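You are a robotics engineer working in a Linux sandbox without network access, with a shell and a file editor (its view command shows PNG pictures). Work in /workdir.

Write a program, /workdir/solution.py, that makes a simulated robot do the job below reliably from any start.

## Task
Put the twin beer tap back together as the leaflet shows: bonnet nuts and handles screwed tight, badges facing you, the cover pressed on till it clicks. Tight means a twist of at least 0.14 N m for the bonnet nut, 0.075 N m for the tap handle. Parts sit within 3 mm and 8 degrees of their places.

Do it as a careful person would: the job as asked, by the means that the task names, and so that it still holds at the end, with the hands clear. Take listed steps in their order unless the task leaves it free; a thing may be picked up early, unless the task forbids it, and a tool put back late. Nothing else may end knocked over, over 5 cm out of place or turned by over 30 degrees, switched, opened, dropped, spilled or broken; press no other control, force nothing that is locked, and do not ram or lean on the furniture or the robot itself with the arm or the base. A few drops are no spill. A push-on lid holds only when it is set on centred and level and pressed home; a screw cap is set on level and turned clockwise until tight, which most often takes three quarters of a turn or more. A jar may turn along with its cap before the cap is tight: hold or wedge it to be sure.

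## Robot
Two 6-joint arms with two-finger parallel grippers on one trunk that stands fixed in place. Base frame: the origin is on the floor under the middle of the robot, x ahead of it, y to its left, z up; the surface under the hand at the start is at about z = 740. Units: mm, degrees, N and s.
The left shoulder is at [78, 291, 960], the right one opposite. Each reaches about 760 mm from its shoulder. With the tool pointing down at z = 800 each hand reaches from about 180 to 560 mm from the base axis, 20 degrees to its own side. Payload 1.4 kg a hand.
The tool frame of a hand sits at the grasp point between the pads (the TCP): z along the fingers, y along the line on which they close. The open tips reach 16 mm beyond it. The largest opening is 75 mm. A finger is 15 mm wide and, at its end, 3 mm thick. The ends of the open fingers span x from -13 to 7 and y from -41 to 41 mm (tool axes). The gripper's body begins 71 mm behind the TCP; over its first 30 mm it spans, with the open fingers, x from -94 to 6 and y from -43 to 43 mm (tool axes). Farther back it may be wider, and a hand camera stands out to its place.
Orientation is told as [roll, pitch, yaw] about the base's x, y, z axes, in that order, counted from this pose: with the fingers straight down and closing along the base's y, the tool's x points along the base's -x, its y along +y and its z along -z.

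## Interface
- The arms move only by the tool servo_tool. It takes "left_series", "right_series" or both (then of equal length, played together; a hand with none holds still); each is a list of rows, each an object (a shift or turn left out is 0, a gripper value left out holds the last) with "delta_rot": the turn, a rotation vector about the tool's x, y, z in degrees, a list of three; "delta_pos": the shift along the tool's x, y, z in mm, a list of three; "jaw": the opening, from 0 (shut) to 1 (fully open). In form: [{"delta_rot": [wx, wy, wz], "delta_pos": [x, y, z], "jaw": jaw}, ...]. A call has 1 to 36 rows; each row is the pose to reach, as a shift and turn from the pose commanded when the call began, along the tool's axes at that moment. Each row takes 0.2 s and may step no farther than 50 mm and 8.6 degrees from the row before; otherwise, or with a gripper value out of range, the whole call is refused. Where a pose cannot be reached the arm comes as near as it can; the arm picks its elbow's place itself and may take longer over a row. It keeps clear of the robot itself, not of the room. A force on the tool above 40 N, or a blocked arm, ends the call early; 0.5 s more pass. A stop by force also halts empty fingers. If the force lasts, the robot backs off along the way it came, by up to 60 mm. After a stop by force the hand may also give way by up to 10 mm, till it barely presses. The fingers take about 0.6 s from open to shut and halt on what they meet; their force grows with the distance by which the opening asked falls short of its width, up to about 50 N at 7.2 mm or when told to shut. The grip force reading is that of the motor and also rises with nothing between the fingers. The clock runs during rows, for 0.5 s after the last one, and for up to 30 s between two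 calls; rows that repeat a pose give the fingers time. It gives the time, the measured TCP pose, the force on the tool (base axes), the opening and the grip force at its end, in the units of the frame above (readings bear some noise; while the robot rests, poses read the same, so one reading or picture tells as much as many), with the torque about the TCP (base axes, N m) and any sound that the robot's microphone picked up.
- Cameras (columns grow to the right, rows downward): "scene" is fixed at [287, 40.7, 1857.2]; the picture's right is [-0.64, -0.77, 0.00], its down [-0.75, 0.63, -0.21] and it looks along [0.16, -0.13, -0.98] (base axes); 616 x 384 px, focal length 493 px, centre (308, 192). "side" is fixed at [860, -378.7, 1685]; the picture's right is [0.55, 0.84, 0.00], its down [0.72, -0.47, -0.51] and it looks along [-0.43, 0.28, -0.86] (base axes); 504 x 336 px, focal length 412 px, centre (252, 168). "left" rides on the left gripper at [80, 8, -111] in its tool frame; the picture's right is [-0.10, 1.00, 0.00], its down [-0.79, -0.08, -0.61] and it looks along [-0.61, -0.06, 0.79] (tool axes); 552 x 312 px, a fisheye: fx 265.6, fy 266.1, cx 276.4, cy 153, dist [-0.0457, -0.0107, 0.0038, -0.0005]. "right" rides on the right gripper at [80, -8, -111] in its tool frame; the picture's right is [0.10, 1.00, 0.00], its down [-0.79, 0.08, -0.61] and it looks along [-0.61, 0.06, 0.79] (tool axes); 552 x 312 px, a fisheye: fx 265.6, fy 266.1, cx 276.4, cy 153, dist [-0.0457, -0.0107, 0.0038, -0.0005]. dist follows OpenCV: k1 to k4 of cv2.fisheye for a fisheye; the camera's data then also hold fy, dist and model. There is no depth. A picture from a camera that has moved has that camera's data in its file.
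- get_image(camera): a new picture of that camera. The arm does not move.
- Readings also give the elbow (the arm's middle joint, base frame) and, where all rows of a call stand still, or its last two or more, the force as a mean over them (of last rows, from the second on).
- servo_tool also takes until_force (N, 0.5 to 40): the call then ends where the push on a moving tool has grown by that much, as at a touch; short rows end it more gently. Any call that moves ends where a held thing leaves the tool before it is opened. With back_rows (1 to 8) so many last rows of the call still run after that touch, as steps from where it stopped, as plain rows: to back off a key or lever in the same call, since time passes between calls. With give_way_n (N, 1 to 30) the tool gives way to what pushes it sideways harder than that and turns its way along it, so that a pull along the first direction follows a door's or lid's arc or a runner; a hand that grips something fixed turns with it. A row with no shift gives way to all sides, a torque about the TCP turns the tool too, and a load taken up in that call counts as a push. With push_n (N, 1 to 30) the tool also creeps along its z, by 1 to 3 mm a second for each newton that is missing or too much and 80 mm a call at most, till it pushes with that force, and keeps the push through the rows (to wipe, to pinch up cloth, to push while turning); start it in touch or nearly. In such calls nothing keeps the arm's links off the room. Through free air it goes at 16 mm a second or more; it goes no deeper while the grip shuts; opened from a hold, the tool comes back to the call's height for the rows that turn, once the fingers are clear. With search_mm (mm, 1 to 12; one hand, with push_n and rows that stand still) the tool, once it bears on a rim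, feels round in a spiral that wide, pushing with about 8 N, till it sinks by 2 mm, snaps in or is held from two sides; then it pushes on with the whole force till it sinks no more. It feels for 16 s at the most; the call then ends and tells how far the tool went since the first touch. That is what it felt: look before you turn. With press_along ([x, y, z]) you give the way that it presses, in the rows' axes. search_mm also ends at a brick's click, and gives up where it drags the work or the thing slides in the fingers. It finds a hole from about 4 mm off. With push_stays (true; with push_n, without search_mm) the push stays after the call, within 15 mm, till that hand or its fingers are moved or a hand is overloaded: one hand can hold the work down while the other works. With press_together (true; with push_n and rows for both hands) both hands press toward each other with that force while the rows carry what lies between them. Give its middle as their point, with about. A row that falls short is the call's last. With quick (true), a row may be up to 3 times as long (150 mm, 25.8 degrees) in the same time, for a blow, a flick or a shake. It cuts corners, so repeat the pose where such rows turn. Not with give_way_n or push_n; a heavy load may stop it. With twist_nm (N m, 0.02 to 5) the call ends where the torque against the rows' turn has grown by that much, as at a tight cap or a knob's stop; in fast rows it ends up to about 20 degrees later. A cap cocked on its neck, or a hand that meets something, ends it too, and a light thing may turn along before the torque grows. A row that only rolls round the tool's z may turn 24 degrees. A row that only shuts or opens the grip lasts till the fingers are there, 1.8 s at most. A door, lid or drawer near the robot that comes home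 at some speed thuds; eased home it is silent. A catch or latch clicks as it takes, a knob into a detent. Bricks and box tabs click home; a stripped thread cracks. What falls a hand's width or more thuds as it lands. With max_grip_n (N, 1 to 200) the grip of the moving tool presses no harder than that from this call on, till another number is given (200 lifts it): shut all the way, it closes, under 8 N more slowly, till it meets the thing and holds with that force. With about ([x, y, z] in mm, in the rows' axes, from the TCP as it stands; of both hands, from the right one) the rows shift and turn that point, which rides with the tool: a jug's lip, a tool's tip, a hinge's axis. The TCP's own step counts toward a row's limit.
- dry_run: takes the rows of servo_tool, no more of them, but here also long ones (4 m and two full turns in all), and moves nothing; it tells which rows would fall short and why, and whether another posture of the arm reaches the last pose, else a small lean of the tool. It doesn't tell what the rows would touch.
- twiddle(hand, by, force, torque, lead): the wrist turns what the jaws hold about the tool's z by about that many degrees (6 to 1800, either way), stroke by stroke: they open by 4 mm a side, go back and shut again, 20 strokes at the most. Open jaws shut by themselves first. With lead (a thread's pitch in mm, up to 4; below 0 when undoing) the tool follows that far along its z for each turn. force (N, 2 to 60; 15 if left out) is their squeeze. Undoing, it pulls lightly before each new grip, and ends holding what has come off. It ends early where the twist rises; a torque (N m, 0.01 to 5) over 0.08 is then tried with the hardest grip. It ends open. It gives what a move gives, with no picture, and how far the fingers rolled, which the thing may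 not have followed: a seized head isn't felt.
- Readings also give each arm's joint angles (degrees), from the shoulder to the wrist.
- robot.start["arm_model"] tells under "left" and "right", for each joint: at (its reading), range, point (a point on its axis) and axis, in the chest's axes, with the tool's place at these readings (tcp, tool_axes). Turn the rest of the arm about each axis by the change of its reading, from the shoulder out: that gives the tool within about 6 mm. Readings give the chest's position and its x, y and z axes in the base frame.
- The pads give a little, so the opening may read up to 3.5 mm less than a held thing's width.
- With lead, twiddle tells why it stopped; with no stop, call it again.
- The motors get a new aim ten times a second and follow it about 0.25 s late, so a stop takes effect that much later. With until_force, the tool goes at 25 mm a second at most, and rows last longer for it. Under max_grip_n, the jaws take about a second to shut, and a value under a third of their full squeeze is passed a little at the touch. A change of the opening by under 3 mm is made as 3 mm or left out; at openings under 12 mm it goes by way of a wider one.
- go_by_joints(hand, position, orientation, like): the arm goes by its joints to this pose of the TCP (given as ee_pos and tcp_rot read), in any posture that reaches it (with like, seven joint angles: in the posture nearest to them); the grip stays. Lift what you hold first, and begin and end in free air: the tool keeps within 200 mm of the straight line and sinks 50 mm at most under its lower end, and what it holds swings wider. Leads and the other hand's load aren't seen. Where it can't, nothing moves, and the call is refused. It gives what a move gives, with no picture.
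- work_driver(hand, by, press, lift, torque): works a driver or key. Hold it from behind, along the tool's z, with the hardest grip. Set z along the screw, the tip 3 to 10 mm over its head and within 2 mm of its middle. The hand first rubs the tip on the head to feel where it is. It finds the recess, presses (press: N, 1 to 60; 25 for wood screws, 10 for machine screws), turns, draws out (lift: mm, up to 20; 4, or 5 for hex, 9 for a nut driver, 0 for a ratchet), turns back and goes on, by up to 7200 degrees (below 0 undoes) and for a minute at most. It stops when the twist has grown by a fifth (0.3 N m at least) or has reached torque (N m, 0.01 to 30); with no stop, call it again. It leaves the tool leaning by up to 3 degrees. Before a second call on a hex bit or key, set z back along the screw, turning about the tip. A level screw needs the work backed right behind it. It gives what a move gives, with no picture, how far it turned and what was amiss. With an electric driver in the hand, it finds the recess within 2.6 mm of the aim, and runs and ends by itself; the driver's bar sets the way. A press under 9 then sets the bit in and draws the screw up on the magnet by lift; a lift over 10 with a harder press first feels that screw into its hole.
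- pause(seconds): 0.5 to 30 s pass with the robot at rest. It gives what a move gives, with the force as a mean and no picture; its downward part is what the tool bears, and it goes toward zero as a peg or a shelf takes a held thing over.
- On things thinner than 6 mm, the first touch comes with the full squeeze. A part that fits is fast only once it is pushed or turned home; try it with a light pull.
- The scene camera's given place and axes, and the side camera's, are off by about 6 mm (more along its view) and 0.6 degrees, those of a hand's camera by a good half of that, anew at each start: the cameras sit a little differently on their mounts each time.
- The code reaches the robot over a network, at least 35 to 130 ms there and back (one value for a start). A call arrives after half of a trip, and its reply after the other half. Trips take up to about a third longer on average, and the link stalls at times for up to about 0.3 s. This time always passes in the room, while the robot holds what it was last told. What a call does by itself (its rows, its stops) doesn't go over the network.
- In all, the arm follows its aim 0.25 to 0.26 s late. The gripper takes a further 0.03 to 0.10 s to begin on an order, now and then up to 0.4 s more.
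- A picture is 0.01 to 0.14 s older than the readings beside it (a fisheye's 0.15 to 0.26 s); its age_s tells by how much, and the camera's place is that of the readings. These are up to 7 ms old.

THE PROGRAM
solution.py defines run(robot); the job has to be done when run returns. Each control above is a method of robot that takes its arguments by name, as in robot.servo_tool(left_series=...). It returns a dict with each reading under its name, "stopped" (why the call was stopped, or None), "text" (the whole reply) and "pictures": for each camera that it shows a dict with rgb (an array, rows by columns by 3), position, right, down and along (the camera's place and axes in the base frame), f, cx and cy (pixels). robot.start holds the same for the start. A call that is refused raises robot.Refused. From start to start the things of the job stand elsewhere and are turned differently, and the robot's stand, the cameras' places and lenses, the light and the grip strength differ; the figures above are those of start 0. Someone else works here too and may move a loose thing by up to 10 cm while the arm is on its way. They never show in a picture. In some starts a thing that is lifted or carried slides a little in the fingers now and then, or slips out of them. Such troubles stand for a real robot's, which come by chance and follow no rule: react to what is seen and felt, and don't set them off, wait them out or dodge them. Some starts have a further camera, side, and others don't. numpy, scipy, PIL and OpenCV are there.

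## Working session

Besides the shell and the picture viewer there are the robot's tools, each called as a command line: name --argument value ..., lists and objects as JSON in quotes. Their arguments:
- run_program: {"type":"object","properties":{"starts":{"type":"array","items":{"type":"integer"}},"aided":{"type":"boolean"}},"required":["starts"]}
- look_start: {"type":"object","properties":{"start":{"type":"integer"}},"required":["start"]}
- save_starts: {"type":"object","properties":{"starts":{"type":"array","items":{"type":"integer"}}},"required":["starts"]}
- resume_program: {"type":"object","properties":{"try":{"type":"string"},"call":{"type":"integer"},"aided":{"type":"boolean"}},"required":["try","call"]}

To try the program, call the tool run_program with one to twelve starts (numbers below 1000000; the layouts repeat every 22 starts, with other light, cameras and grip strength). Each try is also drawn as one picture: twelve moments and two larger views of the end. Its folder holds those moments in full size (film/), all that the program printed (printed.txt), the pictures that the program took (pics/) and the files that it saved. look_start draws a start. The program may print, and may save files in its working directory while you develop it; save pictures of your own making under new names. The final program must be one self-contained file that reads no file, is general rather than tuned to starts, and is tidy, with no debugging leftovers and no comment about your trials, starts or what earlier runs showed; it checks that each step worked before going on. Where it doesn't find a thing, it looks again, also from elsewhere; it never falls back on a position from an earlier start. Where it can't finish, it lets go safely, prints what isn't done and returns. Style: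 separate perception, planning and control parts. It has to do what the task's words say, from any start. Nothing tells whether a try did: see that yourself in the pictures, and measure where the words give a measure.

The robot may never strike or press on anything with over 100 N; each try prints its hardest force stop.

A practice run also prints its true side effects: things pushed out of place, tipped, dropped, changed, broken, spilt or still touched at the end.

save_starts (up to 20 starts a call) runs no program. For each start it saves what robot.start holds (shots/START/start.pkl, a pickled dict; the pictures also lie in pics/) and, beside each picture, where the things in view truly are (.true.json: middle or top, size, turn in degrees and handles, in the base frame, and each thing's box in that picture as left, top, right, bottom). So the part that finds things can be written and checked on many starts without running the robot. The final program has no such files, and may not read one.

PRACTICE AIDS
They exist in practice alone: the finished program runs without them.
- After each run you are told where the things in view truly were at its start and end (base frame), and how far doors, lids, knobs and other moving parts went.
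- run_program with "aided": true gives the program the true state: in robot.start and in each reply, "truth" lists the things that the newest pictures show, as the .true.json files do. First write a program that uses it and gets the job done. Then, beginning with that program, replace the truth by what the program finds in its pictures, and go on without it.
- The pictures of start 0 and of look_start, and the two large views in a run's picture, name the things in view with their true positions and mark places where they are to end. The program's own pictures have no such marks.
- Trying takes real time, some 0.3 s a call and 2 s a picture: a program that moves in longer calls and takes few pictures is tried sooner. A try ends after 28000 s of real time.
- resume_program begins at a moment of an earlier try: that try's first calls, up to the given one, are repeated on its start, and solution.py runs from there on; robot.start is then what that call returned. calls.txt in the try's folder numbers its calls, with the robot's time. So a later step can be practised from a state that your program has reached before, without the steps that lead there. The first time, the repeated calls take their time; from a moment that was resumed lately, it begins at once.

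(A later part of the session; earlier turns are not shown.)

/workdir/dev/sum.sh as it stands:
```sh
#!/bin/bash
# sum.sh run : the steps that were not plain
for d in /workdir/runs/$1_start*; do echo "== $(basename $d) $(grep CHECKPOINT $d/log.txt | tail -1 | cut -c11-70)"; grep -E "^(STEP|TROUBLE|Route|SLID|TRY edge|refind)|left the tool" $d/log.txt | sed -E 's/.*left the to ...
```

```bash
cd /workdir && cat src/r_carry.py src/p_arm.py
```

```text
# ----------------------------------------------------------------------------
# Control: taking a part, carrying it and setting it in place
# ----------------------------------------------------------------------------

DRAG_PUSH = 5.0


class Carry:
    """One part on its way, from the grasp to the release. Heights are those of its foot over its place."""

    FEELING = [(0, 0), (0, 0), (-1.2, 0), (1.2, 0), (0, 1), (0, -1), (-2.4, 0), (2.4, 0), (-1.2, -1), (1.2, 1),
               (-1.2, 1), (1.2, -1), (-3.6, 0), (3.6, 0)]
    ASTRAY = 9.0  # A part this far off its line is beside its place, and is not pushed on.

    def __init__(self, cell, part, route, fussy):
        self.cell, self.survey, self.arm = cell, cell.survey, cell.arms[route.pick.side]
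        self.least_fit = 0.46 if fussy and part.kind is not LEVER else 0.4
        self.part, self.kind, self.pick, self.place = part, part.kind, route.pick, route.place
        self.drift = np.zeros(3)
        self.taken = self.at_seat = False
        self.aim_at("tap", self.place)

    def aim_at(self, base, place):
        """Makes the part's place that of this Hold, to be found by way of the thing `base`."""
        self.base, self.place = base, place
        self.target = self.survey.pose(base).inv @ place.tool @ place.grasp.pose.inv

    @property
    def pose(self):
        return self.survey.pose("part")

    @property
    def holding(self):
        return self.survey.holder is not None and self.arm.width > self.pick.grasp.width - 4.5

    def look(self, fresh=False, unseen=0.0):
        """Takes a picture and fits the part and the fixed things to it; gives the part's fit, or `unseen`."""
        survey, picture, clutter = self.survey, self.cell.picture(self.arm.side), self.cell.clutter(self.part)
        if not survey.holder:
            fits = survey.improve(picture, survey.known + ["part"], clutter)
        elif self.holding:
            fits = {"part": survey.check_hold(picture, fresh), **survey.improve(picture, survey.known, clutter)}
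        else:
            raise Trouble("the %s slipped out of the fingers" % self.kind.name)
        snap(picture, self.survey, fits, self.kind)  # DBG
        rep(self)  # DBG
        return fits.get("part", unseen)

    def approach(self, pictures):
        """Brings the open fingers round the part, checking on the way that it is still there."""
        arm, survey, pick, part = self.arm, self.survey, self.pick, self.part
        frame = pick.tool @ pick.grasp.pose.inv
        if part.kind not in LOOSE_KINDS:
            survey.follow(part.kind.shape, frame, [2, 2, 0.5, 2, 2, 2])
        else:
            survey.follow(part.kind.shape, frame, [3, 3, 0.4, 1, 1, 6] if part.still else [3, 3, 2, 5, 5, 5])
        for picture in pictures:
            survey.improve(picture, ["part"], self.cell.clutter(part))
        self.cell.park(self.cell.other(arm))
        arm.travel(arm.joints_for(pick.tool.shifted(pick.access)), self.cell.room(arm), pick.opening)
        for share in (1.0, 0.4):
            arm.move((self.pose @ pick.grasp.pose).shifted(share * pick.access), within=3)
            if self.look(unseen=1.0) < self.least_fit:
                raise Trouble("the %s is no longer where it was" % part.kind.name)
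        tool = self.pose @ pick.grasp.pose
        arm.move(tool.shifted(0.1 * pick.access), within=1.0)
        arm.move(tool, within=1.2, step=3)
        return tool

    def drag(self, pictures):
        """Presses the shut fingertips on the part and draws it over the table; gives the place where it should be now."""
        arm, shift = self.arm, self.place.tool.p - self.pick.tool.p
        tool, tip = self.approach(pictures), SHUT_TIPS.mean(0)
        line = [tool] + list(itertools.takewhile(arm.reaches, (tool.shifted(share * shift) for share in (0, *np.linspace(0, 1, 30), 1))))
        arm.send([arm.aim_for(pose, -DRAG_PUSH * UP, pose(tip)) for pose in line])
        arm.glide(line[-1].shifted(self.place.access))
        self.survey.strained(arm.side, 1)
        self.part.match = 0.5
        return self.pose.shifted(line[-1].p - tool.p)

    def take(self, pictures):
        arm, survey, grasp, kind = self.arm, self.survey, self.pick.grasp, self.kind
        tool = self.approach(pictures)
        arm.grip(0)
        dbg("gripped", arm.width, grasp.width)  # DBG
        if not -3.0 < arm.width - grasp.width < 2.5:
            arm.grip(self.pick.opening)
            arm.glide(tool.shifted(self.pick.access))
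            raise Trouble("the fingers missed the %s" % kind.name)
        self.cell.parts.remove(self.part)
        self.taken = True
        survey.hand_over(arm.side)
        survey.loosen_grip([1, 3, 1, 5, 4, 4] if kind is BADGE else [0.5, 3, 0.5, 3, 1, 3])
        survey.observe(lambda x: nudged_pose(survey.part_pose, survey.state("part", x))(grasp.centred)[:, 1],
                       [0.3] * len(grasp.centred))
        heights = np.linspace(0, kind.height, 5)
        arm.load = placed(np.array([(0, 0, z, kind.radius + 1) for z in heights]), survey.held)
        for offset in self.pick.legs:
            arm.glide(tool.shifted(offset))
        if self.look(fresh=True) < self.least_fit - 0.05:
            raise Trouble("the %s lies askew in the fingers" % kind.name)

    def tool_for(self, pose):
        """The pose of the tool that gives the held part this one, or, if the arm cannot do that, at least its foot."""
        held, planned = self.survey.held, self.place.tool.R
        wanted = swing(planned @ held.axis, pose.axis) @ planned if self.kind in LOOSE_KINDS else pose.R @ held.R.T
        for share in np.linspace(1, 0, 11):
            R = rotation(share * turn_of(wanted @ planned.T)) @ planned
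            tool = Pose(pose.p - R @ held.p, R)
            if self.arm.reaches(tool):
                break
        return tool

    @property
    def seat(self):
        return self.survey.pose(self.base) @ self.target

    @property
    def height(self):
        return self.pose.p[2] - self.seat.p[2]

    def station(self, height, ahead=0.0, tilt=0.0, across=0.0):
        """The part's pose near its place; `ahead` is away from the hand's camera, and a tilt lowers the near edge."""
        onward = unit((self.place.tool.axis - self.place.tool.R[:, 0]) * [1, 1, 0])
        sideways = cross(UP, onward)
        return self.seat.shifted(height * UP + ahead * onward + across * sideways).turned(rotation(-tilt * sideways))

    def bring(self):
        self.arm.travel(self.arm.joints_for(self.tool_for(self.station(self.place.rise))), self.cell.room(self.arm))
        self.look()

    def hover(self, *station, within=1.2):
        """Holds the part at a station in free air, looking until the pictures agree."""
        self.drift = np.zeros(3)
        for _ in range(3):
            self.arm.move(self.tool_for(self.station(*station)))
            self.look()
            if norm((self.pose.p - self.station(*station).p) * [1, 1, 0.4]) < within:
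                break

    def stroke(self, keys):
        """Runs through (rows, pose of the part, downward push) in one go, and looks where the part has got to."""
        aims = [self.arm.aim]
        for rows, pose, push in keys:
            start, goal = aims[-1], self.arm.aim_for(self.tool_for(pose.shifted(-self.drift)), -push * UP, pose.p)
            aims += [start.toward(goal, (k + 1) / rows) for k in range(rows)]
        self.arm.send(aims[1:])
        self.survey.strained(self.arm.side, 2)
        self.look()

    def drag_in(self, edge, tilt, lead, across, sway=3.0, pull=4.0):
        """Sets the part down tilted and a little too far, and drags it back, swaying, till its low edge is caught."""
        self.hover(edge + 5, lead, tilt, across, within=2.0)
        keys = [(4, self.station(edge - 3, lead, tilt, across), 0.0)]
        for k, share in enumerate(np.minimum(np.arange(1, 9) / 6, 1)):
            keys.append((2, self.station(edge - 3 - share, lead - (lead + pull) * share, tilt, sway * (-1) ** k), 3 * share))
        for k, share in enumerate(np.linspace(1, 0, 7)):
            keys.append((2, self.station(edge - 4, -pull * share, tilt * max(0, 1.2 * share - 0.2), sway * share * (-1) ** k), 3.0))
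        self.stroke(keys)

    def work_down(self, height, sway=2.0, rows=24, ahead=0.0, across=0.0):
        """Lowers the part to this height while circling, so that it finds its way past edges."""
        start, keys = self.height, []
        for k in range(1, rows + 1):
            x, y, _ = circle(6)[k % 6] * sway * min(1.0, (rows - k) / 6)
            keys.append((1, self.station(start + (height - start) * min(1.0, 1.5 * k / rows), ahead + x, 0, across + y), 0.0))
        self.stroke(keys)

    def lift_to(self, height):
        self.arm.glide(self.tool_for(self.station(height)), step=3)
        self.survey.strained(self.arm.side, 1)

    def pass_edge(self, edge, ahead, across):
        """Tries to get the part's foot past an edge at this height; tells whether it did."""
        tilt = ENTRY_TILTS.get(self.kind)
        past = edge - (2.3 if tilt else 4.0)
        dbg("TRY edge", self.kind.name, ahead, across)  # DBG
        if tilt:
            self.drag_in(edge, tilt, 1.5 + ahead, across)
        else:
            self.hover(edge + 3, ahead, 0, across, within=1.0)
            self.work_down(edge - 5.5, 1.5, 18, ahead, across)
        if self.height > past and (self.height < edge - 0.8 or self.kind is LEVER):
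            self.work_down(max(edge - 8, -1), 1.5, 18)
        return self.height < past and norm(self.aside) < self.ASTRAY

    @property
    def aside(self):
        """How far the part's foot is off the line on which it should come down."""
        return (self.pose.p - self.station(self.height).p) * [1, 1, 0]

    def lower(self, height, slack):
        """Works the part down till it is within `slack` of this height, making up for the arm's drifting off the line."""
        for deeper, sway in ((1, 2), (4, 3), (7, 3), (7, 4)):
            dbg("TRY lower", self.kind.name, height, deeper, self.drift)  # DBG
            self.work_down(height - deeper, sway)
            if self.height < height + slack or norm(self.aside) > self.ASTRAY:
                break
            self.drift = np.clip(self.drift + 0.8 * self.aside * (norm(self.aside) > 1.5), -6, 6)

    def insert(self):
        """Sets the part on its seat or on the start of its thread, feeling for the way ever farther from the likely one."""
        kind = self.kind
        edge, self.at_seat = ENTRY_HEIGHTS[kind] - SEAT_HEIGHTS[kind], True
        for ahead, across in self.FEELING:
            if kind is NUT:
                self.hover(edge - kind.height + 7, ahead, 0, across)
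                self.lower(edge - kind.height - 4, 3.0)
                entered = self.height < edge - kind.height - 1
            else:
                entered = self.pass_edge(edge, ahead, across)
            if entered:
                if kind is NUT:
                    self.hover(THREAD_LENGTH + 6)
                if kind not in (COVER, SEAT_RING):
                    self.lower({NUT: THREAD_LENGTH - 2, HANDLE: THREAD_LENGTH, FRICTION_RING: 2.0}.get(kind, 0.0), 2.5 + 0.5 * (kind is NUT))
                on_the_rim = kind is NUT and self.height > THREAD_LENGTH + 1.3 and norm(self.aside) > 3
                if self.height < (edge - 9 if kind is FRICTION_RING else TOO_HIGH[kind] + 2) and not on_the_rim:
                    return
            self.lift_to(edge + 8 - kind.height * (kind is NUT))
        raise Trouble("the %s does not go into its place" % kind.name)

    def set_down(self):
        """Lowers the part on to the table."""
        self.hover(6.0, within=2.5)
        self.arm.glide(self.tool_for(self.station(0.5)), step=3)

    def give_up(self, side):
        """Takes a part that is still held away from its place, and leaves it where it can be taken again."""
        if self.holding and norm(self.aside) < 30:
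            self.arm.glide(self.arm.pose.shifted(UP * max(0.0, self.place.rise - self.height)))
        if self.holding:
            self.at_seat = False
            if self.kind in LOOSE_KINDS:
                self.lay_down()
            else:
                self.put_back(side)
            self.release()

    def put_back(self, side):
        """Sets a lever or a badge back into the rack on the board of this side."""
        rack, depth = self.cell.racked[self.kind, side], RACK_DEPTHS[self.kind]
        self.aim_at(side + " board", self.pick)
        self.target = min((racked(self.kind, side) @ turn for turn in symmetries_of(self.kind, False, 180)),
                          key=lambda pose: norm(pose.R - self.target.R))
        self.bring()
        for ahead, across in self.FEELING:
            if self.pass_edge(depth, ahead, across):
                self.lower(0.0, 2.5)
                break
            self.lift_to(depth + 8)
        self.cell.parts.append(rack)

    def lay_down(self):
        """Takes the part to a free spot on the table, or back, in the attitude in which it was found."""
        arm, held, room = self.arm, self.survey.held, self.cell.room(self.arm)
        reach, options = Reach(self.survey, arm.side, room), [(6.0, self.pick.tool.shifted(2 * UP))]
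        for spot, turn in itertools.product(free_spots(self.survey, room, self.kind, arm.side), range(0, 360, 20)):
            R = rz(turn) @ self.pick.tool.R
            lowest = (held(np.concatenate(self.kind.shape.hulls)) @ R.T)[:, 2].min()
            tool = Pose(spot + UP * max(2 - lowest, FINGER_TIP + 3), R)
            options.append((reach.along(tool, [45 * UP], arm.width + 12) + reach.posture(tool), tool))
        for cost, tool in sorted(options, key=first)[:8]:
            if cost < np.inf:
                with suppress(Trouble):
                    arm.travel(arm.joints_for(tool.shifted(45 * UP)), room)
                    arm.glide(tool, step=6)
                    break
            if not self.holding:
                break

    def release(self):
        """Opens the fingers and draws the hand away."""
        arm, tool = self.arm, self.arm.pose
        self.survey.hand_over(None)
        arm.grip(self.place.opening)
        arm.load = np.zeros((0, 4))
        upright_handle = self.kind is HANDLE and self.pose.axis[2] > 0.7
        arm.glide(tool.shifted(-50 * tool.axis if upright_handle else self.place.access))
        self.survey.strained(arm.side, 1)
        self.survey.loosen("part", [1, 1, 1.5, 3, 3, 3])


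# ----------------------------------------------------------------------------
# Control: one arm
# ----------------------------------------------------------------------------

class Trouble(Exception):
    """A step did not work out."""


class NoWay(Trouble):
    """No free path leads there; nothing has moved."""


class Astray(Trouble):
    """The part that was let go over its seat is not on it."""


class Hopeless(Trouble):
    """Another try would not help."""


class Arm:
    """Moves one arm to true poses, by way of the survey's estimate of its errors."""

    STIFFNESS = np.array([320.0, 320.0, 320.0, 18.0, 17.0, 17.0])
    OUT_OF_REACH = "out of reach"
    STRETCHED = 45.0  # With its elbow at less than this angle the arm is slow to come to rest.

    def __init__(self, robot, side, survey):
        self.robot, self.side, self.survey = robot, side, survey
        self.read(robot.start)
        self.aim = self.reading
        self.load, self.lag = np.zeros((0, 4)), np.zeros(6)
        self.mount = survey.mounts[side] = self.reading.inv @ Picture(side, robot.get_image(camera=side)["pictures"][side]).given

    def read(self, reply):
        roll, pitch, yaw = reply[self.side + "_tcp_rot"]
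        self.reply = reply
        self.reading = Pose(reply[self.side + "_ee_pos"], rz(yaw) @ ry(pitch) @ rx(roll) @ TOOL_DOWN)
        self.joints = inverse(self.reading, self.side)
        self.width = float(reply[self.side + "_grip_width"])
        self.force = np.array(reply[self.side + "_ft_force"], float)
        self.torque = np.array(reply[self.side + "_ft_torque"], float)
        self.survey.moved(self.side, self.joints)

    @property
    def pose(self):
        return self.survey.tool(self.side, self.joints)

    def heard(self, sound):
        return any(sound in line for line in self.reply["text"].splitlines() if "heard" in line)

    def body(self, joints=None):
        """Balls round the arm, the hand and its load, now or when the joints read like this."""
        joints = self.joints if joints is None else joints
        hand = placed(np.concatenate([finger_balls(self.width), palm_balls(self.side), self.load]), self.survey.tool(self.side, joints))
        return np.concatenate([hand, link_balls(joints, self.side)[1], upper_arm_balls(joints, self.side)])

    def send(self, aims, opening=None, **options):
        """Runs through poses as the arm reads them; tells why it stopped early, if it did."""
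        count = math.ceil(max(norm(aims[0].p - self.aim.p) / 45, norm(turn_of(aims[0].R @ self.aim.R.T)) / 8))
        aims = [self.aim.toward(aims[0], k / count) for k in range(1, count)] + list(aims)
        rows = [{"delta_pos": self.aim.inv(aim.p).tolist(), "delta_rot": turn_of(self.aim.R.T @ aim.R).tolist()}
                for aim in aims]
        if opening is not None:
            rows[0]["jaw"] = min(1.0, opening / 75.0)
        self.read(self.robot.servo_tool(**{self.side + "_series": rows}, **options))
        stopped = self.reply["stopped"] or (self.OUT_OF_REACH if self.OUT_OF_REACH in self.reply["text"] else None)
        self.aim, self.lag = (self.reading, np.zeros(6)) if stopped else (aims[-1], self.lag)
        trace(self, aims, opening, options)  # DBG
        return stopped

    def plan(self, goal, room, width):
        """The poses, one for each row, of a free way to where the joints read `goal`."""
        hand = np.concatenate([finger_balls(width), palm_balls(self.side), self.load])

        def gap_at(joints):
            balls = np.concatenate([placed(hand, self.survey.tool(self.side, joints)), link_balls(joints, self.side)[1]])
            return min(room.gap(balls), (balls[:, 2] - balls[:, 3]).min() - TABLE - NUT.height + 10)

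        corners = find_path(self.joints, goal, gap_at, self.side, 22.0) or find_path(self.joints, goal, gap_at, self.side, 9.0)
        if corners is None:
            raise NoWay("there is no free way for the %s hand" % self.side)
        return rows_along(corners, self.side)

    def travel(self, goal, room, opening=None):
        """Goes through free air to the pose where the joints read `goal`."""
        for _ in range(3):
            aims = self.plan(goal, room, max(self.width, opening or 0))
            aims += aims[-1:] * (5 if goal[2] < self.STRETCHED else 1)
            stopped = next(filter(None, (self.send(aims[k:k + 36], opening) for k in range(0, len(aims), 36))), None)
            if stopped != self.OUT_OF_REACH:
                break
            self.settle()
        if stopped:
            raise Trouble("the %s hand was stopped on its way" % self.side)
        self.settle()

    def settle(self):
        """Measures the joints' lag in free air. More than is natural means that a stop has shifted the robot's own aim."""
        if norm(self.reading.p - self.aim.p) > 7 or norm(turn_of(self.reading.R @ self.aim.R.T)) > 2.5:
            dbg("RESYNC", self.reading.p - self.aim.p)  # DBG
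            self.aim = self.reading
        self.lag = self.measured_lag()

    def reaches(self, pose):
        return joint_room(self.survey.joints_for(self.side, pose)) > 0

    def joints_for(self, pose):
        joints = self.survey.joints_for(self.side, pose)
        if joint_room(joints) < -1:
            raise Trouble("the %s hand cannot reach that far" % self.side)
        return joints

    def aim_for(self, pose, push=None, point=None):
        """What to command so that the tool has this pose and, as its joints give, pushes so at a point."""
        joints = self.joints_for(pose)
        if push is not None:
            levers = jacobian(joints, self.side, pose.inv(point))[:3] * math.degrees(1e-3)
            joints = joints + np.degrees(levers.T @ push / self.STIFFNESS)
        return forward(joints - self.lag, self.side)

    def glide(self, pose, step=12.0, opening=None, **options):
        """Goes to a pose in a straight line, by `step` millimetres a row."""
        goal = self.aim_for(pose)
        count = max(norm(goal.p - self.aim.p) / step, norm(turn_of(goal.R @ self.aim.R.T)) / 6, 1)
        count = min(math.ceil(count), 35)
        aims = [self.aim.toward(goal, (k + 1) / count) for k in range(count)]
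        return self.send(aims + [goal], opening, **options)

    def measured_lag(self):
        return self.joints - inverse(self.aim, self.side)

    def move(self, pose, within=2.0, step=12.0):
        """Glides to a pose through free air and makes up for what the joints lag behind."""
        lag, miss = self.lag, np.zeros(3)
        for _ in range(3):
            stopped, before, miss = self.glide(pose, step), miss, self.pose.p - pose.p
            if stopped or norm(miss) > 6 and miss @ before > 0.7 * before @ before > 25:
                self.lag = lag
                self.glide(self.pose)
                raise Trouble("the %s hand met something" % self.side)
            self.lag = self.lag + (self.measured_lag() - self.lag) * (1.0 if norm(miss) > 5 and miss @ before >= 0 else 0.5)
            if norm(miss) < within:
                break

    def grip(self, opening, force=200):
        self.send([self.aim] * 2, opening, max_grip_n=force)

    def back_off(self):
        """Lets go of whatever the fingers squeeze, and lifts a low hand a little."""
        self.load = np.zeros((0, 4))
        if self.reply[self.side + "_finger_force"] > 5:
            self.grip(self.width + 12)
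        higher = self.pose.shifted(25 * UP)
        if higher.p[2] < TABLE + 260 and self.reaches(higher):
            self.glide(higher)
            self.settle()

    def picture(self):
        """A picture of the hand's camera, taken at rest, in which the fingers are marked as hiding what lies behind them."""
        for _ in range(4):
            picture = Picture(self.side, self.robot.get_image(camera=self.side)["pictures"][self.side])
            if norm(picture.given.p - self.reading(self.mount.p)) < 2:
                break
            dbg("CREEP", norm(picture.given.p - self.reading(self.mount.p)))  # DBG
            self.read(self.robot.pause(seconds=0.5))
        picture.joints, picture.width = self.joints, self.width
        self.survey.place(picture)
        for hull in finger_hulls(self.width):
            picture.cover(picture.tool(hull), 3)
        picture.cover(picture.tool(grid(np.linspace(-94, 8, 5), np.linspace(-60, 60, 9), -62)), 3)
        return picture
```

```bash
cd /workdir && cat dev/step.sh dev/dbg.py; dev/sum.sh 066 900 | grep -A4 start27; dev/step.sh 066_start27 'seat ring right' '^(TRY|T |TROUBLE|Route|refind|inspect|SLID|gripped|RED)' 200 | tail -70
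```

```text
#!/bin/bash
# step.sh run 'handle left' [regex]
awk -v s="STEP $2" 'index($0,"STEP")==1{on=index($0,s)==1} on' $(ls -d /workdir/runs/$1 2>/dev/null || ls -d /workdir/runs/$1* | tail -1)/log.txt | grep -E "${3:-^[A-Z]|^direct|^to table|^from above|^gripped|^inspect}" | grep -v ^CHECK | sed -E "s/^(T [0-9]+) [a-z ]{5,6} /\1 /; s/, /,/g; s/\('lev',/(/; s/0000[0-9]+//g" | cut -c1-${4:-150}


# ---- development only ----
import pickle, time, os
_LOG = []
def dbg(*a):
    if not _LOG: _LOG.append(open('log.txt', 'a'))
    print(*[np.round(v, 2).tolist() if isinstance(v, np.ndarray) else round(v, 2) if isinstance(v, float) else v for v in a], file=_LOG[0], flush=True)
TRACE = []
def words(reply):
    return ' / '.join(l for l in reply['text'].split('\n') if l.strip() and not l.startswith(('left_', 'right_', 'time', 'chest', 'left joints allow', 'right joints allow')))
def trace(arm, aims, opening, options):
    TRACE.append((arm.side, aims[-1].p, aims[-1].R, arm.joints, arm.reply[arm.side + '_joint angles'], arm.force, arm.torque, len(aims)))
    dbg('  send', arm.side[0], len(aims), 'to', arm.pose.p.round(1), 'err', (arm.reading.p - aims[-1].p).round(1), turn_of(arm.reading.R @ aims[-1].R.T).round(1), 'F', arm.force, 'T', arm.torque, 'w', arm.width, arm.reply[arm.side + '_finger_force'], options or '', words(arm.reply))
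def pack(p):
    return dict(name=p.name, png=cv2.imencode('.png', p.rgb)[1], data=p.data, camera=(p.camera.p, p.camera.R), joints=p.joints, free=np.packbits(p.free > .5), tool=p.tool and (p.tool.p, p.tool.R), width=getattr(p, 'width', None))
def unpack(d):
    p = Picture(d['name'], dict(d['data'], rgb=cv2.imdecode(d['png'], 1))); p.camera = Pose(*d['camera']); p.joints = d['joints']
    p.free = np.unpackbits(d['free'])[:p.free.size].reshape(p.free.shape).astype(np.float32); p.tool = d['tool'] and Pose(*d['tool']); p.width = d['width']; return p
def pack_survey(S):
    return dict(x=S.x.copy(), covariance=S.covariance.copy(), mounts={s: (m.p, m.R) for s, m in S.mounts.items()}, known=list(S.known), furniture=S.furniture, leaflet=S.leaflet, bare=S.bare, joints=dict(S.joints))
def unpack_survey(d, S=None):
    S = S or Survey(); n = min(len(d['x']), len(S.x)); S.x[:n] = d['x'][:n]; S.covariance[:n, :n] = d['covariance'][:n, :n]; S.mounts = {s: Pose(*m) for s, m in d['mounts'].items()}
    S.known, S.furniture = [n for n in d['known'] if 'lever' not in n], d['furniture']; S.joints.update(d['joints']); S.leaflet = d.get('leaflet'); S.bare = d.get('bare', np.array(grid(np.arange(270., 560, 15), np.arange(-560., 560, 15), TABLE))); return S
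SNAP = [0]; LAST = [{}]
def snap(picture, S, fits, kind):
    seen = picture.camera.inv @ S.pose('part'); pickle.dump(dict(no=SNAP[0] + 1, kind=kind.name, held=S.holder, seen=(seen.p, seen.R), pic=pack(picture), size=S.state('part size')[0]), open('snaps.pkl', 'ab'))
    k = 3; uv = picture.pixels(S.pose('part')((0, 0, 10))); x0, y0 = int(uv[0]) - 55, int(uv[1]) - 60
    M = np.array([[k, 0, -x0 * k + 1], [0, k, -y0 * k + 1]], float)
    im = cv2.warpAffine((255 * (picture.rgb / 255) ** .75).astype(np.uint8), M, (330, 360), flags=cv2.INTER_CUBIC)
    for n, c in [('tap', (0, 255, 255)), ('part', (255, 0, 255))] + [(n, (255, 255, 0)) for n in S.known if 'lever' in n]:
        pts = S.pose(n)(S.shapes[n].edges(S.pose(n), picture.camera.p)[0])
        for a in picture.pixels(pts) @ M[:, :2].T + M[:, 2]:
            if abs(a).max() < 1e4: cv2.circle(im, tuple(np.round(a).astype(int)), 1 if n == 'part' else 0, c, -1)
    im = np.ascontiguousarray(im[::-1, ::-1]); SNAP[0] += 1
    cv2.putText(im, '%d %s' % (SNAP[0], {n[:1]: round(v, 2) for n, v in fits.items()}), (3, 13), 0, .4, (255, 255, 0), 1, cv2.LINE_AA)
    cv2.imwrite('s_%03d.png' % SNAP[0], im[..., ::-1]); LAST[0] = fits
class Counted:
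    def __init__(s, robot, n=0): s._r, s.n, s.start, s.Refused = robot, n, robot.start, robot.Refused
    def __getattr__(s, name):
        def call(**k):
            s.n += 1; r = getattr(s._r, name)(**k)
            if r.get('truth'): s.truth = r['truth']
            return r
        return call
def all_kinds(): return {k.name: k for k in LOOSE_KINDS + (LEVER, BADGE)}
def checkpoint(J, name):
    C = J.cell; S = C.survey
    d = dict(n=C.robot.n, survey=pack_survey(S), parts=[(p.kind.name, p.pose.p, p.pose.R, p.match) for p in C.parts], usable=[a.side for a in C.usable], fixed=C.fixed_cameras,
             steps=[(k.name, s) for k, s in J.steps], arms={s: (a.aim.p, a.aim.R, a.lag) for s, a in C.arms.items()})
    pickle.dump(d, open('cp_%s.pkl' % name, 'wb')); dbg('CHECKPOINT', name, 'call', d['n'], 'real %.0f cpu %.0f rss %d' % (time.time() - T0, time.process_time(), __import__('resource').getrusage(0).ru_maxrss / 1024))
T0 = time.time()
def restore(robot, path):
    d = pickle.load(open('/workdir/runs/' + path, 'rb')); C = Cell(Counted(robot, d['n'])); S = C.survey; K = all_kinds(); J = Job(C)
    C.parts = [Part(K[n], Pose(p, R), m) for n, p, R, m in d['parts'] if K[n] in LOOSE_KINDS] + [part for (k, s), part in C.racked.items() if (k.name, s) in d['steps']]; C.usable = [C.arms[s] for s in d['usable']]; C.fixed_cameras = d['fixed']
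    J.steps = [(K[n], s) for n, s in d['steps']]
    for step in STEPS:
        if step not in J.steps: S.mount(*step)
    unpack_survey(d['survey'], S); C.stock_boards()
    for s, (p, R, lag) in d['arms'].items(): C.arms[s].aim, C.arms[s].lag = Pose(p, R), lag
    return J
TRUE_NAMES = {'cover': 'manifold cover', 'handle': 'tap handle'}
def true_of(C, kind, near):
    T = [t for t in getattr(C.robot, 'truth', []) if TRUE_NAMES.get(kind.name, kind.name) in t['name']]
    return min(T, key=lambda t: norm(np.array(t['centre']) - near), default={'centre': None})
def rep(K, cell=None, seat=None):
    if isinstance(K, Part): K = __import__('types').SimpleNamespace(cell=cell, kind=K.kind, seat=seat, arm=cell.usable[0])
    C = K.cell; S = C.survey; P = S.pose('part'); mid = P((0, 0, K.kind.height / 2)); t = true_of(C, K.kind, mid); off = S.pose('tap').R.T @ (P.p - K.seat.p)
    dbg('T', SNAP[0], K.kind.name[:6], 'H' if S.holder else '-', 'fit %.2f' % LAST[0].get('part', 0), 'off', off.round(1), 'tilt', round(angle(P.axis, UP)), 'F', K.arm.force.round(0).astype(int),
        *(('true', round(t['foot_top_z'][0] - K.seat.p[2], 1), 't%d' % t['tilt'], 'e-t', (mid - t['centre']).round(0).astype(int)) if t['centre'] else ()),
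        *[('lev', t['tilt']) for t in [true_of(C, LEVER, K.seat.p)] if t.get('tilt', 0) > 2 and K.kind is not LEVER])
== 066_start27  9 call 259 real 392 cpu 81 rss 451
seat ring left: seat fit 0.83 right 11 10 [-187 -70 6] 1 | e | e | e | 
seat ring right: seat fit 1.38 right 10 10 [-8 -132 6] 1 | !the fingers missed the seat ring | hand rest 2.16 right 24 22 [40 -132 10] 88 | seat rest 4.82 right 5 20 [-1 -138 9] 90 | seat fit 2.05 left 31 60 [-249 121 9] 89 | e | S | 
ball lever right: ball fit 0.7 right 10 10 [-129 -276 48] 0 | e | S | S | e | S | e | e | e | e | e | e | e | e | e | e | e | e | !the ball lever does not go into its place | e | ball fit 0.76 right 10 10 [-129 -276 48] 0 | !the ball lever is no longer where it was | 
== 066_start29  0 call 1012 real 1307 cpu 210 rss 492
inspect seat ring [513.99,-239.22,745.88] 0.61 0.76
Route seat fit 1.38 ('right',10,10) [-8.0,-132.0,6.0] 1
T 22 - fit 0.72 off [67.7,-61.3,-93.3] tilt 1 F [3,0,0] true -93.2 t0 e-t [-10,2,0]
T 23 - fit 0.70 off [67.2,-61.2,-93.3] tilt 1 F [-4,0,3] true -93.2 t3 e-t [-11,2,0]
gripped 11.6 17.8
TROUBLE seat ring right the fingers missed the seat ring
inspect seat ring [520.23,-247.07,748.95] 90.42 0.76
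inspect handle [561.75,-239.05,750.39] 88.18 0.76
Route hand rest 2.16 ('right',24,22) [40.0,-132.0,10.0] 88
T 24 - fit 0.68 off [247.0,-363.7,-2.3] tilt 88 F [-4,0,0] true -17.2 t87 e-t [-10,2,0]
T 25 - fit 0.68 off [247.1,-363.6,-2.2] tilt 88 F [0,0,2] true -17.2 t87 e-t [-10,2,0]
gripped 20.2 20.5
T 26 H fit 0.71 off [246.9,-363.9,39.6] tilt 88 F [3,0,-2] true 24.8 t87 e-t [-10,2,0]
T 27 H fit 0.65 off [-1.4,1.1,37.1] tilt 90 F [0,-1,2] true 21.8 t89 e-t [-12,2,0]
T 28 H fit 0.64 off [0.1,0.5,5.6] tilt 90 F [-4,-4,0] true -9.2 t89 e-t [-12,2,0]
inspect seat ring [520.72,-245.73,748.98] 89.55 0.84
Route seat rest 4.82 ('right',5,20) [-1.0,-138.0,9.0] 90
T 29 - fit 0.83 off [238.9,-268.8,0.0] tilt 91 F [4,1,0] true -9.9 t90 e-t [-11,2,0]
T 30 - fit 0.82 off [238.9,-268.8,0.1] tilt 91 F [1,0,0] true -9.9 t90 e-t [-11,2,0]
gripped 11.3 11.8
T 31 H fit 0.79 off [237.2,-268.0,38.7] tilt 92 F [0,0,-2] true 29.1 t89 e-t [-10,3,0]
T 32 H fit 0.80 off [2.0,-0.1,37.1] tilt 90 F [-2,-4,0] true 27.1 t91 e-t [-12,2,0]
T 33 H fit 0.79 off [0.4,0.0,6.3] tilt 90 F [0,0,2] true -3.9 t91 e-t [-13,1,0]
inspect seat ring [271.24,12.47,748.87] 89.33 0.82
Route seat fit 2.05 ('left',31,60) [-249.0,121.0,9.0] 89
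T 34 - fit 0.83 off [-179.7,189.1,-84.3] tilt 91 F [1,-1,0] true -95.2 t90 e-t [-12,1,0]
T 35 - fit 0.85 off [-179.5,189.3,-84.3] tilt 91 F [0,0,2] true -95.2 t90 e-t [-12,1,0]
gripped 16.5 17.8
T 36 H fit 0.82 off [-180.2,188.9,-42.2] tilt 91 F [-1,-1,-2] true -53.2 t89 e-t [-12,1,0]
T 37 H fit 0.68 off [-2.5,-2.5,23.3] tilt 1 F [0,1,2] true 22.8 t2 e-t [-10,2,-1]
TRY edge seat ring 0 0
T 38 H fit 0.75 off [4.5,1.3,9.7] tilt 8 F [1,-1,1] true 8.8 t10 e-t [-11,2,0]
SLID
T 39 H fit 0.79 off [1.7,-0.2,8.3] tilt 6 F [-1,3,1] true 6.8 t10 e-t [-10,2,-1]
T 40 H fit 0.75 off [-0.3,0.1,-0.0] tilt 1 F [-3,3,2] true -0.2 t4 e-t [-10,2,-1]
T 41 - fit 0.72 off [-0.2,-0.1,-0.4] tilt 1 F [4,-4,-2] true -0.2 t0 e-t [-10,2,0]
```

```bash
cd /workdir && cat src/b_models.py; sed -n 1,75p src/e_parts.py
```

```text
# ----------------------------------------------------------------------------
# Models: the tap, the boards, the parts and the hands (mm)
# ----------------------------------------------------------------------------

TABLE, PLATE_TOP, BOARD_TOP = 740.0, 6.0, 10.0
NECK_X, TAP_Y, NECK_TOP, BOSS_TOP, SOCKET_TOP = -75.0, 70.0, 98.0, 102.8, 102.2


def on_table(x, y, yaw):
    return Pose((x, y, TABLE), rz(yaw))


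def tap_shape():
    """The bare tap. Its frame lies on the table under the brass boss; the spouts point along -x."""
    pieces = [Box((-56, -110, 0), (40, 110, PLATE_TOP - 0.4), 6, top_only=True),
              Turned([(0, -105), (19.9, -105), (23.8, -101), (23.8, 101), (19.9, 105), (0, 105)],
                     Pose((0, 0, 61.8), rx(90)), 5, smooth=(1, 4)),
              Turned([(21.7, 77), (21.7, 95.7), (17.2, 95.7)]),
              Turned([(17.2, 95.7), (17.2, BOSS_TOP), (0, BOSS_TOP)], step=2)]
    for s in (1, -1):
        y = s * TAP_Y
        barrel, neck = Pose((0, y, 61.8), ry(90)), Pose((NECK_X, y, 0))
        pieces += [Box((-20, s * 28.5, PLATE_TOP - 0.4), (20, s * 43.7, 47)),
                   Box((-8.9, y - 11.6, 62), (8.9, y + 11.6, SOCKET_TOP), 2.5),
                   Box((-3.4, y - 6.6, SOCKET_TOP - 1), (3.4, y + 6.6, SOCKET_TOP), 2, solid=False, top_only=True),
                   Turned([(0, -39.2), (15, -39.2), (17.6, -36.6), (17.6, -10), (0, -10)], barrel, 4, smooth=(1,)),
                   Turned([(0, -101), (10.2, -101), (13.4, -97.8), (13.4, -10), (0, -10)], barrel, 3),
                   rod(6.5, -133, -100, barrel, step=None), rod(6, 14.6, 50, Pose((-127.2, y, 0)), step=4),
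                   Turned([(12.3, 62), (12.3, 88.5), (0, 88.5)], neck, smooth=(1,)),
                   Turned([(12.3, 88.5), (12.8, 88.5), (12.8, NECK_TOP), (9.4, NECK_TOP), (9.4, 95)], neck, 2)]
    return Shape(*pieces)


def board_shape(s):
    """A parts board; s is 1 for the one on the left. The blocks stand on the far side, +x."""
    return Shape(Box((-75, -115, 0), (75, 115, BOARD_TOP), 7), Box((27, -14, BOARD_TOP), (53, 14, 38)),
                 Box((33.5, -75 * s - 15, BOARD_TOP), (46.5, -75 * s + 15, 26)),
                 rod(3, BOARD_TOP, 20, Pose((40, 75 * s, 0)), step=None))


TAP = tap_shape()
BOARDS = {"left": board_shape(1), "right": board_shape(-1)}
LEAFLET_FACE = Fixed(Shape(Box((0, -212, -2), (305, 212, 0), 5, top_only=True)), Pose(R=ry(-60)))
LEAFLET = np.array([(x, y, z) for x, z in ((-4, 0), (150, 270), (190, 270), (190, 0)) for y in (-218, 218)])

OWN, OTHER, UNSURE, MIRROR = 1, -1, 0, 2


class Kind:
    """A kind of part. Its frame lies at its foot, with z along its axis."""

    either_way = False

    def __init__(self, name, shape, radius, height):
        self.name, self.shape, self.radius, self.height = name, shape, radius, height


class LooseKind(Kind):
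    """A turned part that may lie anywhere. `looks` tells how each stretch of its profile shows `colour`."""

    def __init__(self, name, profile, looks, colour, count, smooth=(), either_way=False):
        body = Turned(profile, step=1.5, smooth=smooth)
        super().__init__(name, Shape(body), *body.profile.max(0))
        self.body, self.colour, self.count, self.either_way = body, colour, count, either_way
        self.spread = max(7.0, self.height / 5)
        step, patches = math.sqrt(self.radius * (self.radius + self.height) / 22), []
        for start, run, (outward, upward), look in zip(body.profile, body.runs, body.normals, looks):
            rows = max(1, round(norm(run) / step))
            for r, z in start + run * ((np.arange(rows) + 0.5) / rows)[:, None]:
                ring = circle(max(6, round(2 * np.pi * r / step)))
                area = 2 * np.pi * r * norm(run) / rows / len(ring)
                patches += [np.r_[way * r + UP * (z - self.height / 2), way * outward + UP * upward, area, look] for way in ring]
        patches = np.array(patches, np.float32)
        self.points, self.normals, self.areas, self.looks = patches[:, :3], patches[:, 3:6], patches[:, 6], patches[:, 7]

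    def radius_at(self, z):
        outer = self.body.profile[self.body.profile[:, 0] > 0.6 * self.radius]
        return float(np.interp(z, outer[:, 1], outer[:, 0]))


COVER = LooseKind("cover", [(0, 0), (21.8, 0), (21.8, 10.8), (18.8, 14), (0, 14)], [OWN] * 4, "grey", 1)
SEAT_RING = LooseKind("seat ring", [(0, 0), (5.3, 0), (8.9, 0), (8.9, 11.8), (5.3, 11.8), (0, 11.8)],
                      [UNSURE, OWN, OWN, OWN, UNSURE], "white", 2, either_way=True)
FRICTION_RING = LooseKind("friction ring", [(0, 0), (4.3, 0), (10.3, 0), (10.3, 8.5), (4.3, 8.5), (0, 8.5)],
                          [UNSURE, OWN, OWN, OWN, UNSURE], "red", 2, either_way=True)
NUT = LooseKind("bonnet nut", [(0, 0), (13.7, 0), (17, 0), (17, 32.8), (15, 35), (5, 35), (0, 35)],
                [OWN, MIRROR, MIRROR, MIRROR, MIRROR, UNSURE], "grey", 2)
HANDLE = LooseKind("handle", [(0, 0), (4.3, 0), (8.15, 0), (8.15, 16.5), (7.6, 16.5), (11.25, 81), (7, 85), (0, 86)],
                   [UNSURE, UNSURE, OTHER, UNSURE, OWN, OWN, OWN], "black", 2, smooth=(4, 5, 6))
LOOSE_KINDS = (COVER, SEAT_RING, FRICTION_RING, NUT, HANDLE)
LEVER = Kind("ball lever", Shape(Box((-5, -2.2, 0), (5, 2.2, 25), 1.5),
                                 Turned([(0, 24), (6, 24), (7, 28), (9, 28), (9, 32), (3.5, 32), (3.5, 60), (3.9, 60), (3.9, 71), (3, 72),
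                                         (0, 72)], step=1.5, smooth=(1, 2, 6, 7, 8))), 9, 72)
BADGE = Kind("badge", Shape(Box((-2.5, -6, 0), (2.5, 6, 18), 1.0),
                            rod(25, -4, 4, Pose((0, 0, 42), ry(90)), step=2.0)), 25, 67)


def racked(kind, side):
    """Where a lever or a badge stands on its board."""
    return Pose((40, 0, 12)) if kind is LEVER else Pose((40, -75 * sign_of(side), BOARD_TOP))


SEAT_HEIGHTS = {COVER: 96.0, SEAT_RING: 93.2, LEVER: 79.2, FRICTION_RING: 113.8, NUT: 92.0, HANDLE: 139.0, BADGE: 86.5}
STEM_TOP = SEAT_HEIGHTS[LEVER] + LEVER.height
ENTRY_HEIGHTS = {COVER: BOSS_TOP, SEAT_RING: NECK_TOP, LEVER: SEAT_HEIGHTS[SEAT_RING] + SEAT_RING.height,
                 FRICTION_RING: STEM_TOP, NUT: STEM_TOP, HANDLE: STEM_TOP, BADGE: SOCKET_TOP}
TOO_HIGH = {COVER: 4.0, SEAT_RING: 3.0, LEVER: 3.0, FRICTION_RING: 5.0, NUT: 8.0, HANDLE: 9.0, BADGE: 3.0}
RACK_DEPTHS = {LEVER: 26.0, BADGE: 16.0}
ENTRY_TILTS = {COVER: -5.0, SEAT_RING: 8.0, LEVER: 8.0}
THREAD_LENGTH, THREAD_PITCH, LEVER_PLAY = 4.2, 1.4, 14.0


def seat_of(kind, side):
    """Where a part belongs, in the tap's frame."""
    y = 0.0 if kind is COVER else TAP_Y * sign_of(side)
    return Pose((0.0 if kind in (COVER, BADGE) else NECK_X, y, SEAT_HEIGHTS[kind]))


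@lru_cache
def stand(margin):
    """The solids of the robot's own trunk and shoulders, grown by a margin."""
    shoulders = [rod(72 + margin, -100, 55 + margin, Pose(shoulder(side)), step=None).solids[0] for side in SIDES]
    return Box((-400, -440 - margin, 0), (160 + margin, 440 + margin, 865 + margin), None).solids + shoulders


FINGER_TIP, PADS = 16.3, np.array([0.0, 0.0, 9.0])
FINGER_BACK = np.array([[5.9, 3.3, 16.3], [6.0, 3.9, 10.4], [6.2, 5.3, 2.4], [6.3, 6.5, -5.6], [6.5, 8.1, -13.6],
                        [6.7, 12.1, -23.6], [6.9, 16.0, -33.6], [7.1, 19.9, -43.6]])
FINGER_SLOPE = np.array([[-6.2, -0.4, 10.4], [-15.5, 0.0, 2.4], [-24.8, 0.5, -8.6], [-37.4, 1.3, -23.6],
                         [-50.2, 2.0, -38.6]])
FINGER_LEVELS = np.array([[16.3, -4.0, 6.0, 3.3], [2.4, -15.5, 6.2, 5.3], [-13.6, -29.0, 6.5, 8.1],
                          [-42.0, -56.0, 7.0, 19.6], [-54.0, -92.0, 7.0, 26.0], [-71.0, -94.0, 7.0, 26.0]])


def finger_outline(width):
    """Edge points and tangents of both fingers that show in the hand's own camera."""
    lines = []
    for chain in (FINGER_BACK, FINGER_SLOPE, np.array([[5.9, 0.0, FINGER_TIP], [5.9, 3.0, FINGER_TIP]])):
        for s in (1, -1):
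            corners = (chain + [0, width / 2, 0]) * [1, s, 1]
            lines += [line_points(a, b, min(2.0, norm(b - a) / 3)) for a, b in zip(corners, corners[1:])]
    return [np.concatenate(part) for part in zip(*lines)]


def finger_hulls(width):
    """The corners of the convex pieces of both fingers, in the tool frame."""
    return [np.array([(x, s * (width / 2 + y), z) for z, slope, back, thick in levels
                      for x, y in ((slope, 0), (back, 0), (back, thick), (slope, 0.6 * thick))])
            for s in (1, -1) for levels in zip(FINGER_LEVELS, FINGER_LEVELS[1:])]


def hand_solids(width):
    """The fingers and the palm in the tool frame."""
    return Box((-94, -50, -101), (8, 50, -69)).solids + [hull_planes(hull) for hull in finger_hulls(width)]


# ----------------------------------------------------------------------------
# Perception: the loose parts
# ----------------------------------------------------------------------------

class Part:
    """A part, where it is, and how well it matched the pictures there. A guided one can only be lifted straight up."""

    def __init__(self, kind, pose, match=1.0, guided=False):
        self.kind, self.pose, self.match, self.guided, self.still = kind, pose, match, guided, True

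    @property
    def middle(self):
        return self.pose((0, 0, self.kind.height / 2))

    @property
    def tilt(self):
        return angle(self.pose.axis, UP)

    def flipped(self):
        return Part(self.kind, self.pose @ Pose((0, 0, self.kind.height), rx(180)), self.match)

    @property
    def surface(self):
        return self.middle + self.kind.points @ self.pose.R.T

    def propped(self, solids):
        """Whether it rests on something on both sides of its middle."""
        gaps = np.minimum(self.surface[:, 2] - TABLE, solids.distance(self.surface))
        offsets = (self.surface[gaps < max(gaps.min(), 0) + 2] - self.middle) @ unit(self.pose.axis * [1, 1, 0])
        return offsets.min() < 0 < offsets.max()

    def solids(self):
        return self.kind.shape.at(self.pose)

    def hulls(self):
        return [self.pose(hull) for hull in self.kind.shape.hulls]


class Sight:
    """A picture as evidence for parts: +1 where it has their colour, -1 where not, 0 where it cannot tell."""

    def __init__(self, picture, survey, hulls):
        self.picture, self.maps = picture, {}
        self.plain, self.off_necks, self.off_plate = picture.free.copy(), picture.free.copy(), np.ones_like(picture.free)
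        plate, *tap = map(survey.pose("tap"), survey.shapes["tap"].hulls)
        for hull in tap + list(hulls) + [survey.leaflet]:
            picture.cover(hull, 1, self.plain)
        picture.cover(plate, 1, self.off_plate)
        for side in SIDES:
            picture.cover((survey.pose("tap") @ seat_of(FRICTION_RING, side))(FRICTION_RING.shape.hulls[0]), 3, self.off_necks)

    def evidence(self, colour):
        """The evidence, and beside it its weight."""
        if colour not in self.maps:
            likeness = self.picture.colour(colour)
            weight = self.plain * self.off_plate if colour == "grey" else self.plain
            if colour == "red":
                weight = np.maximum(weight, (likeness > 0.5) * self.off_necks)
            self.maps = {colour: np.dstack([(2 * likeness - 1) * weight, weight]).astype(np.float32)}
        return self.maps[colour]

    def worth(self, point, colour):
        """How much the picture can tell of a part at this point."""
        weight = look_up(self.evidence(colour), self.picture.pixels(point + 12 * circle(8)))[:, 1].mean()
        return weight * self.picture.clarity(point)


def frames_along(axes):
    across = unit(np.cross(np.where(np.abs(axes[:, 2:]) < 0.99, UP, EY), axes))
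    return np.stack([across, np.cross(axes, across), axes], -1)


def match_poses(kind, sights, middles, axes):
```

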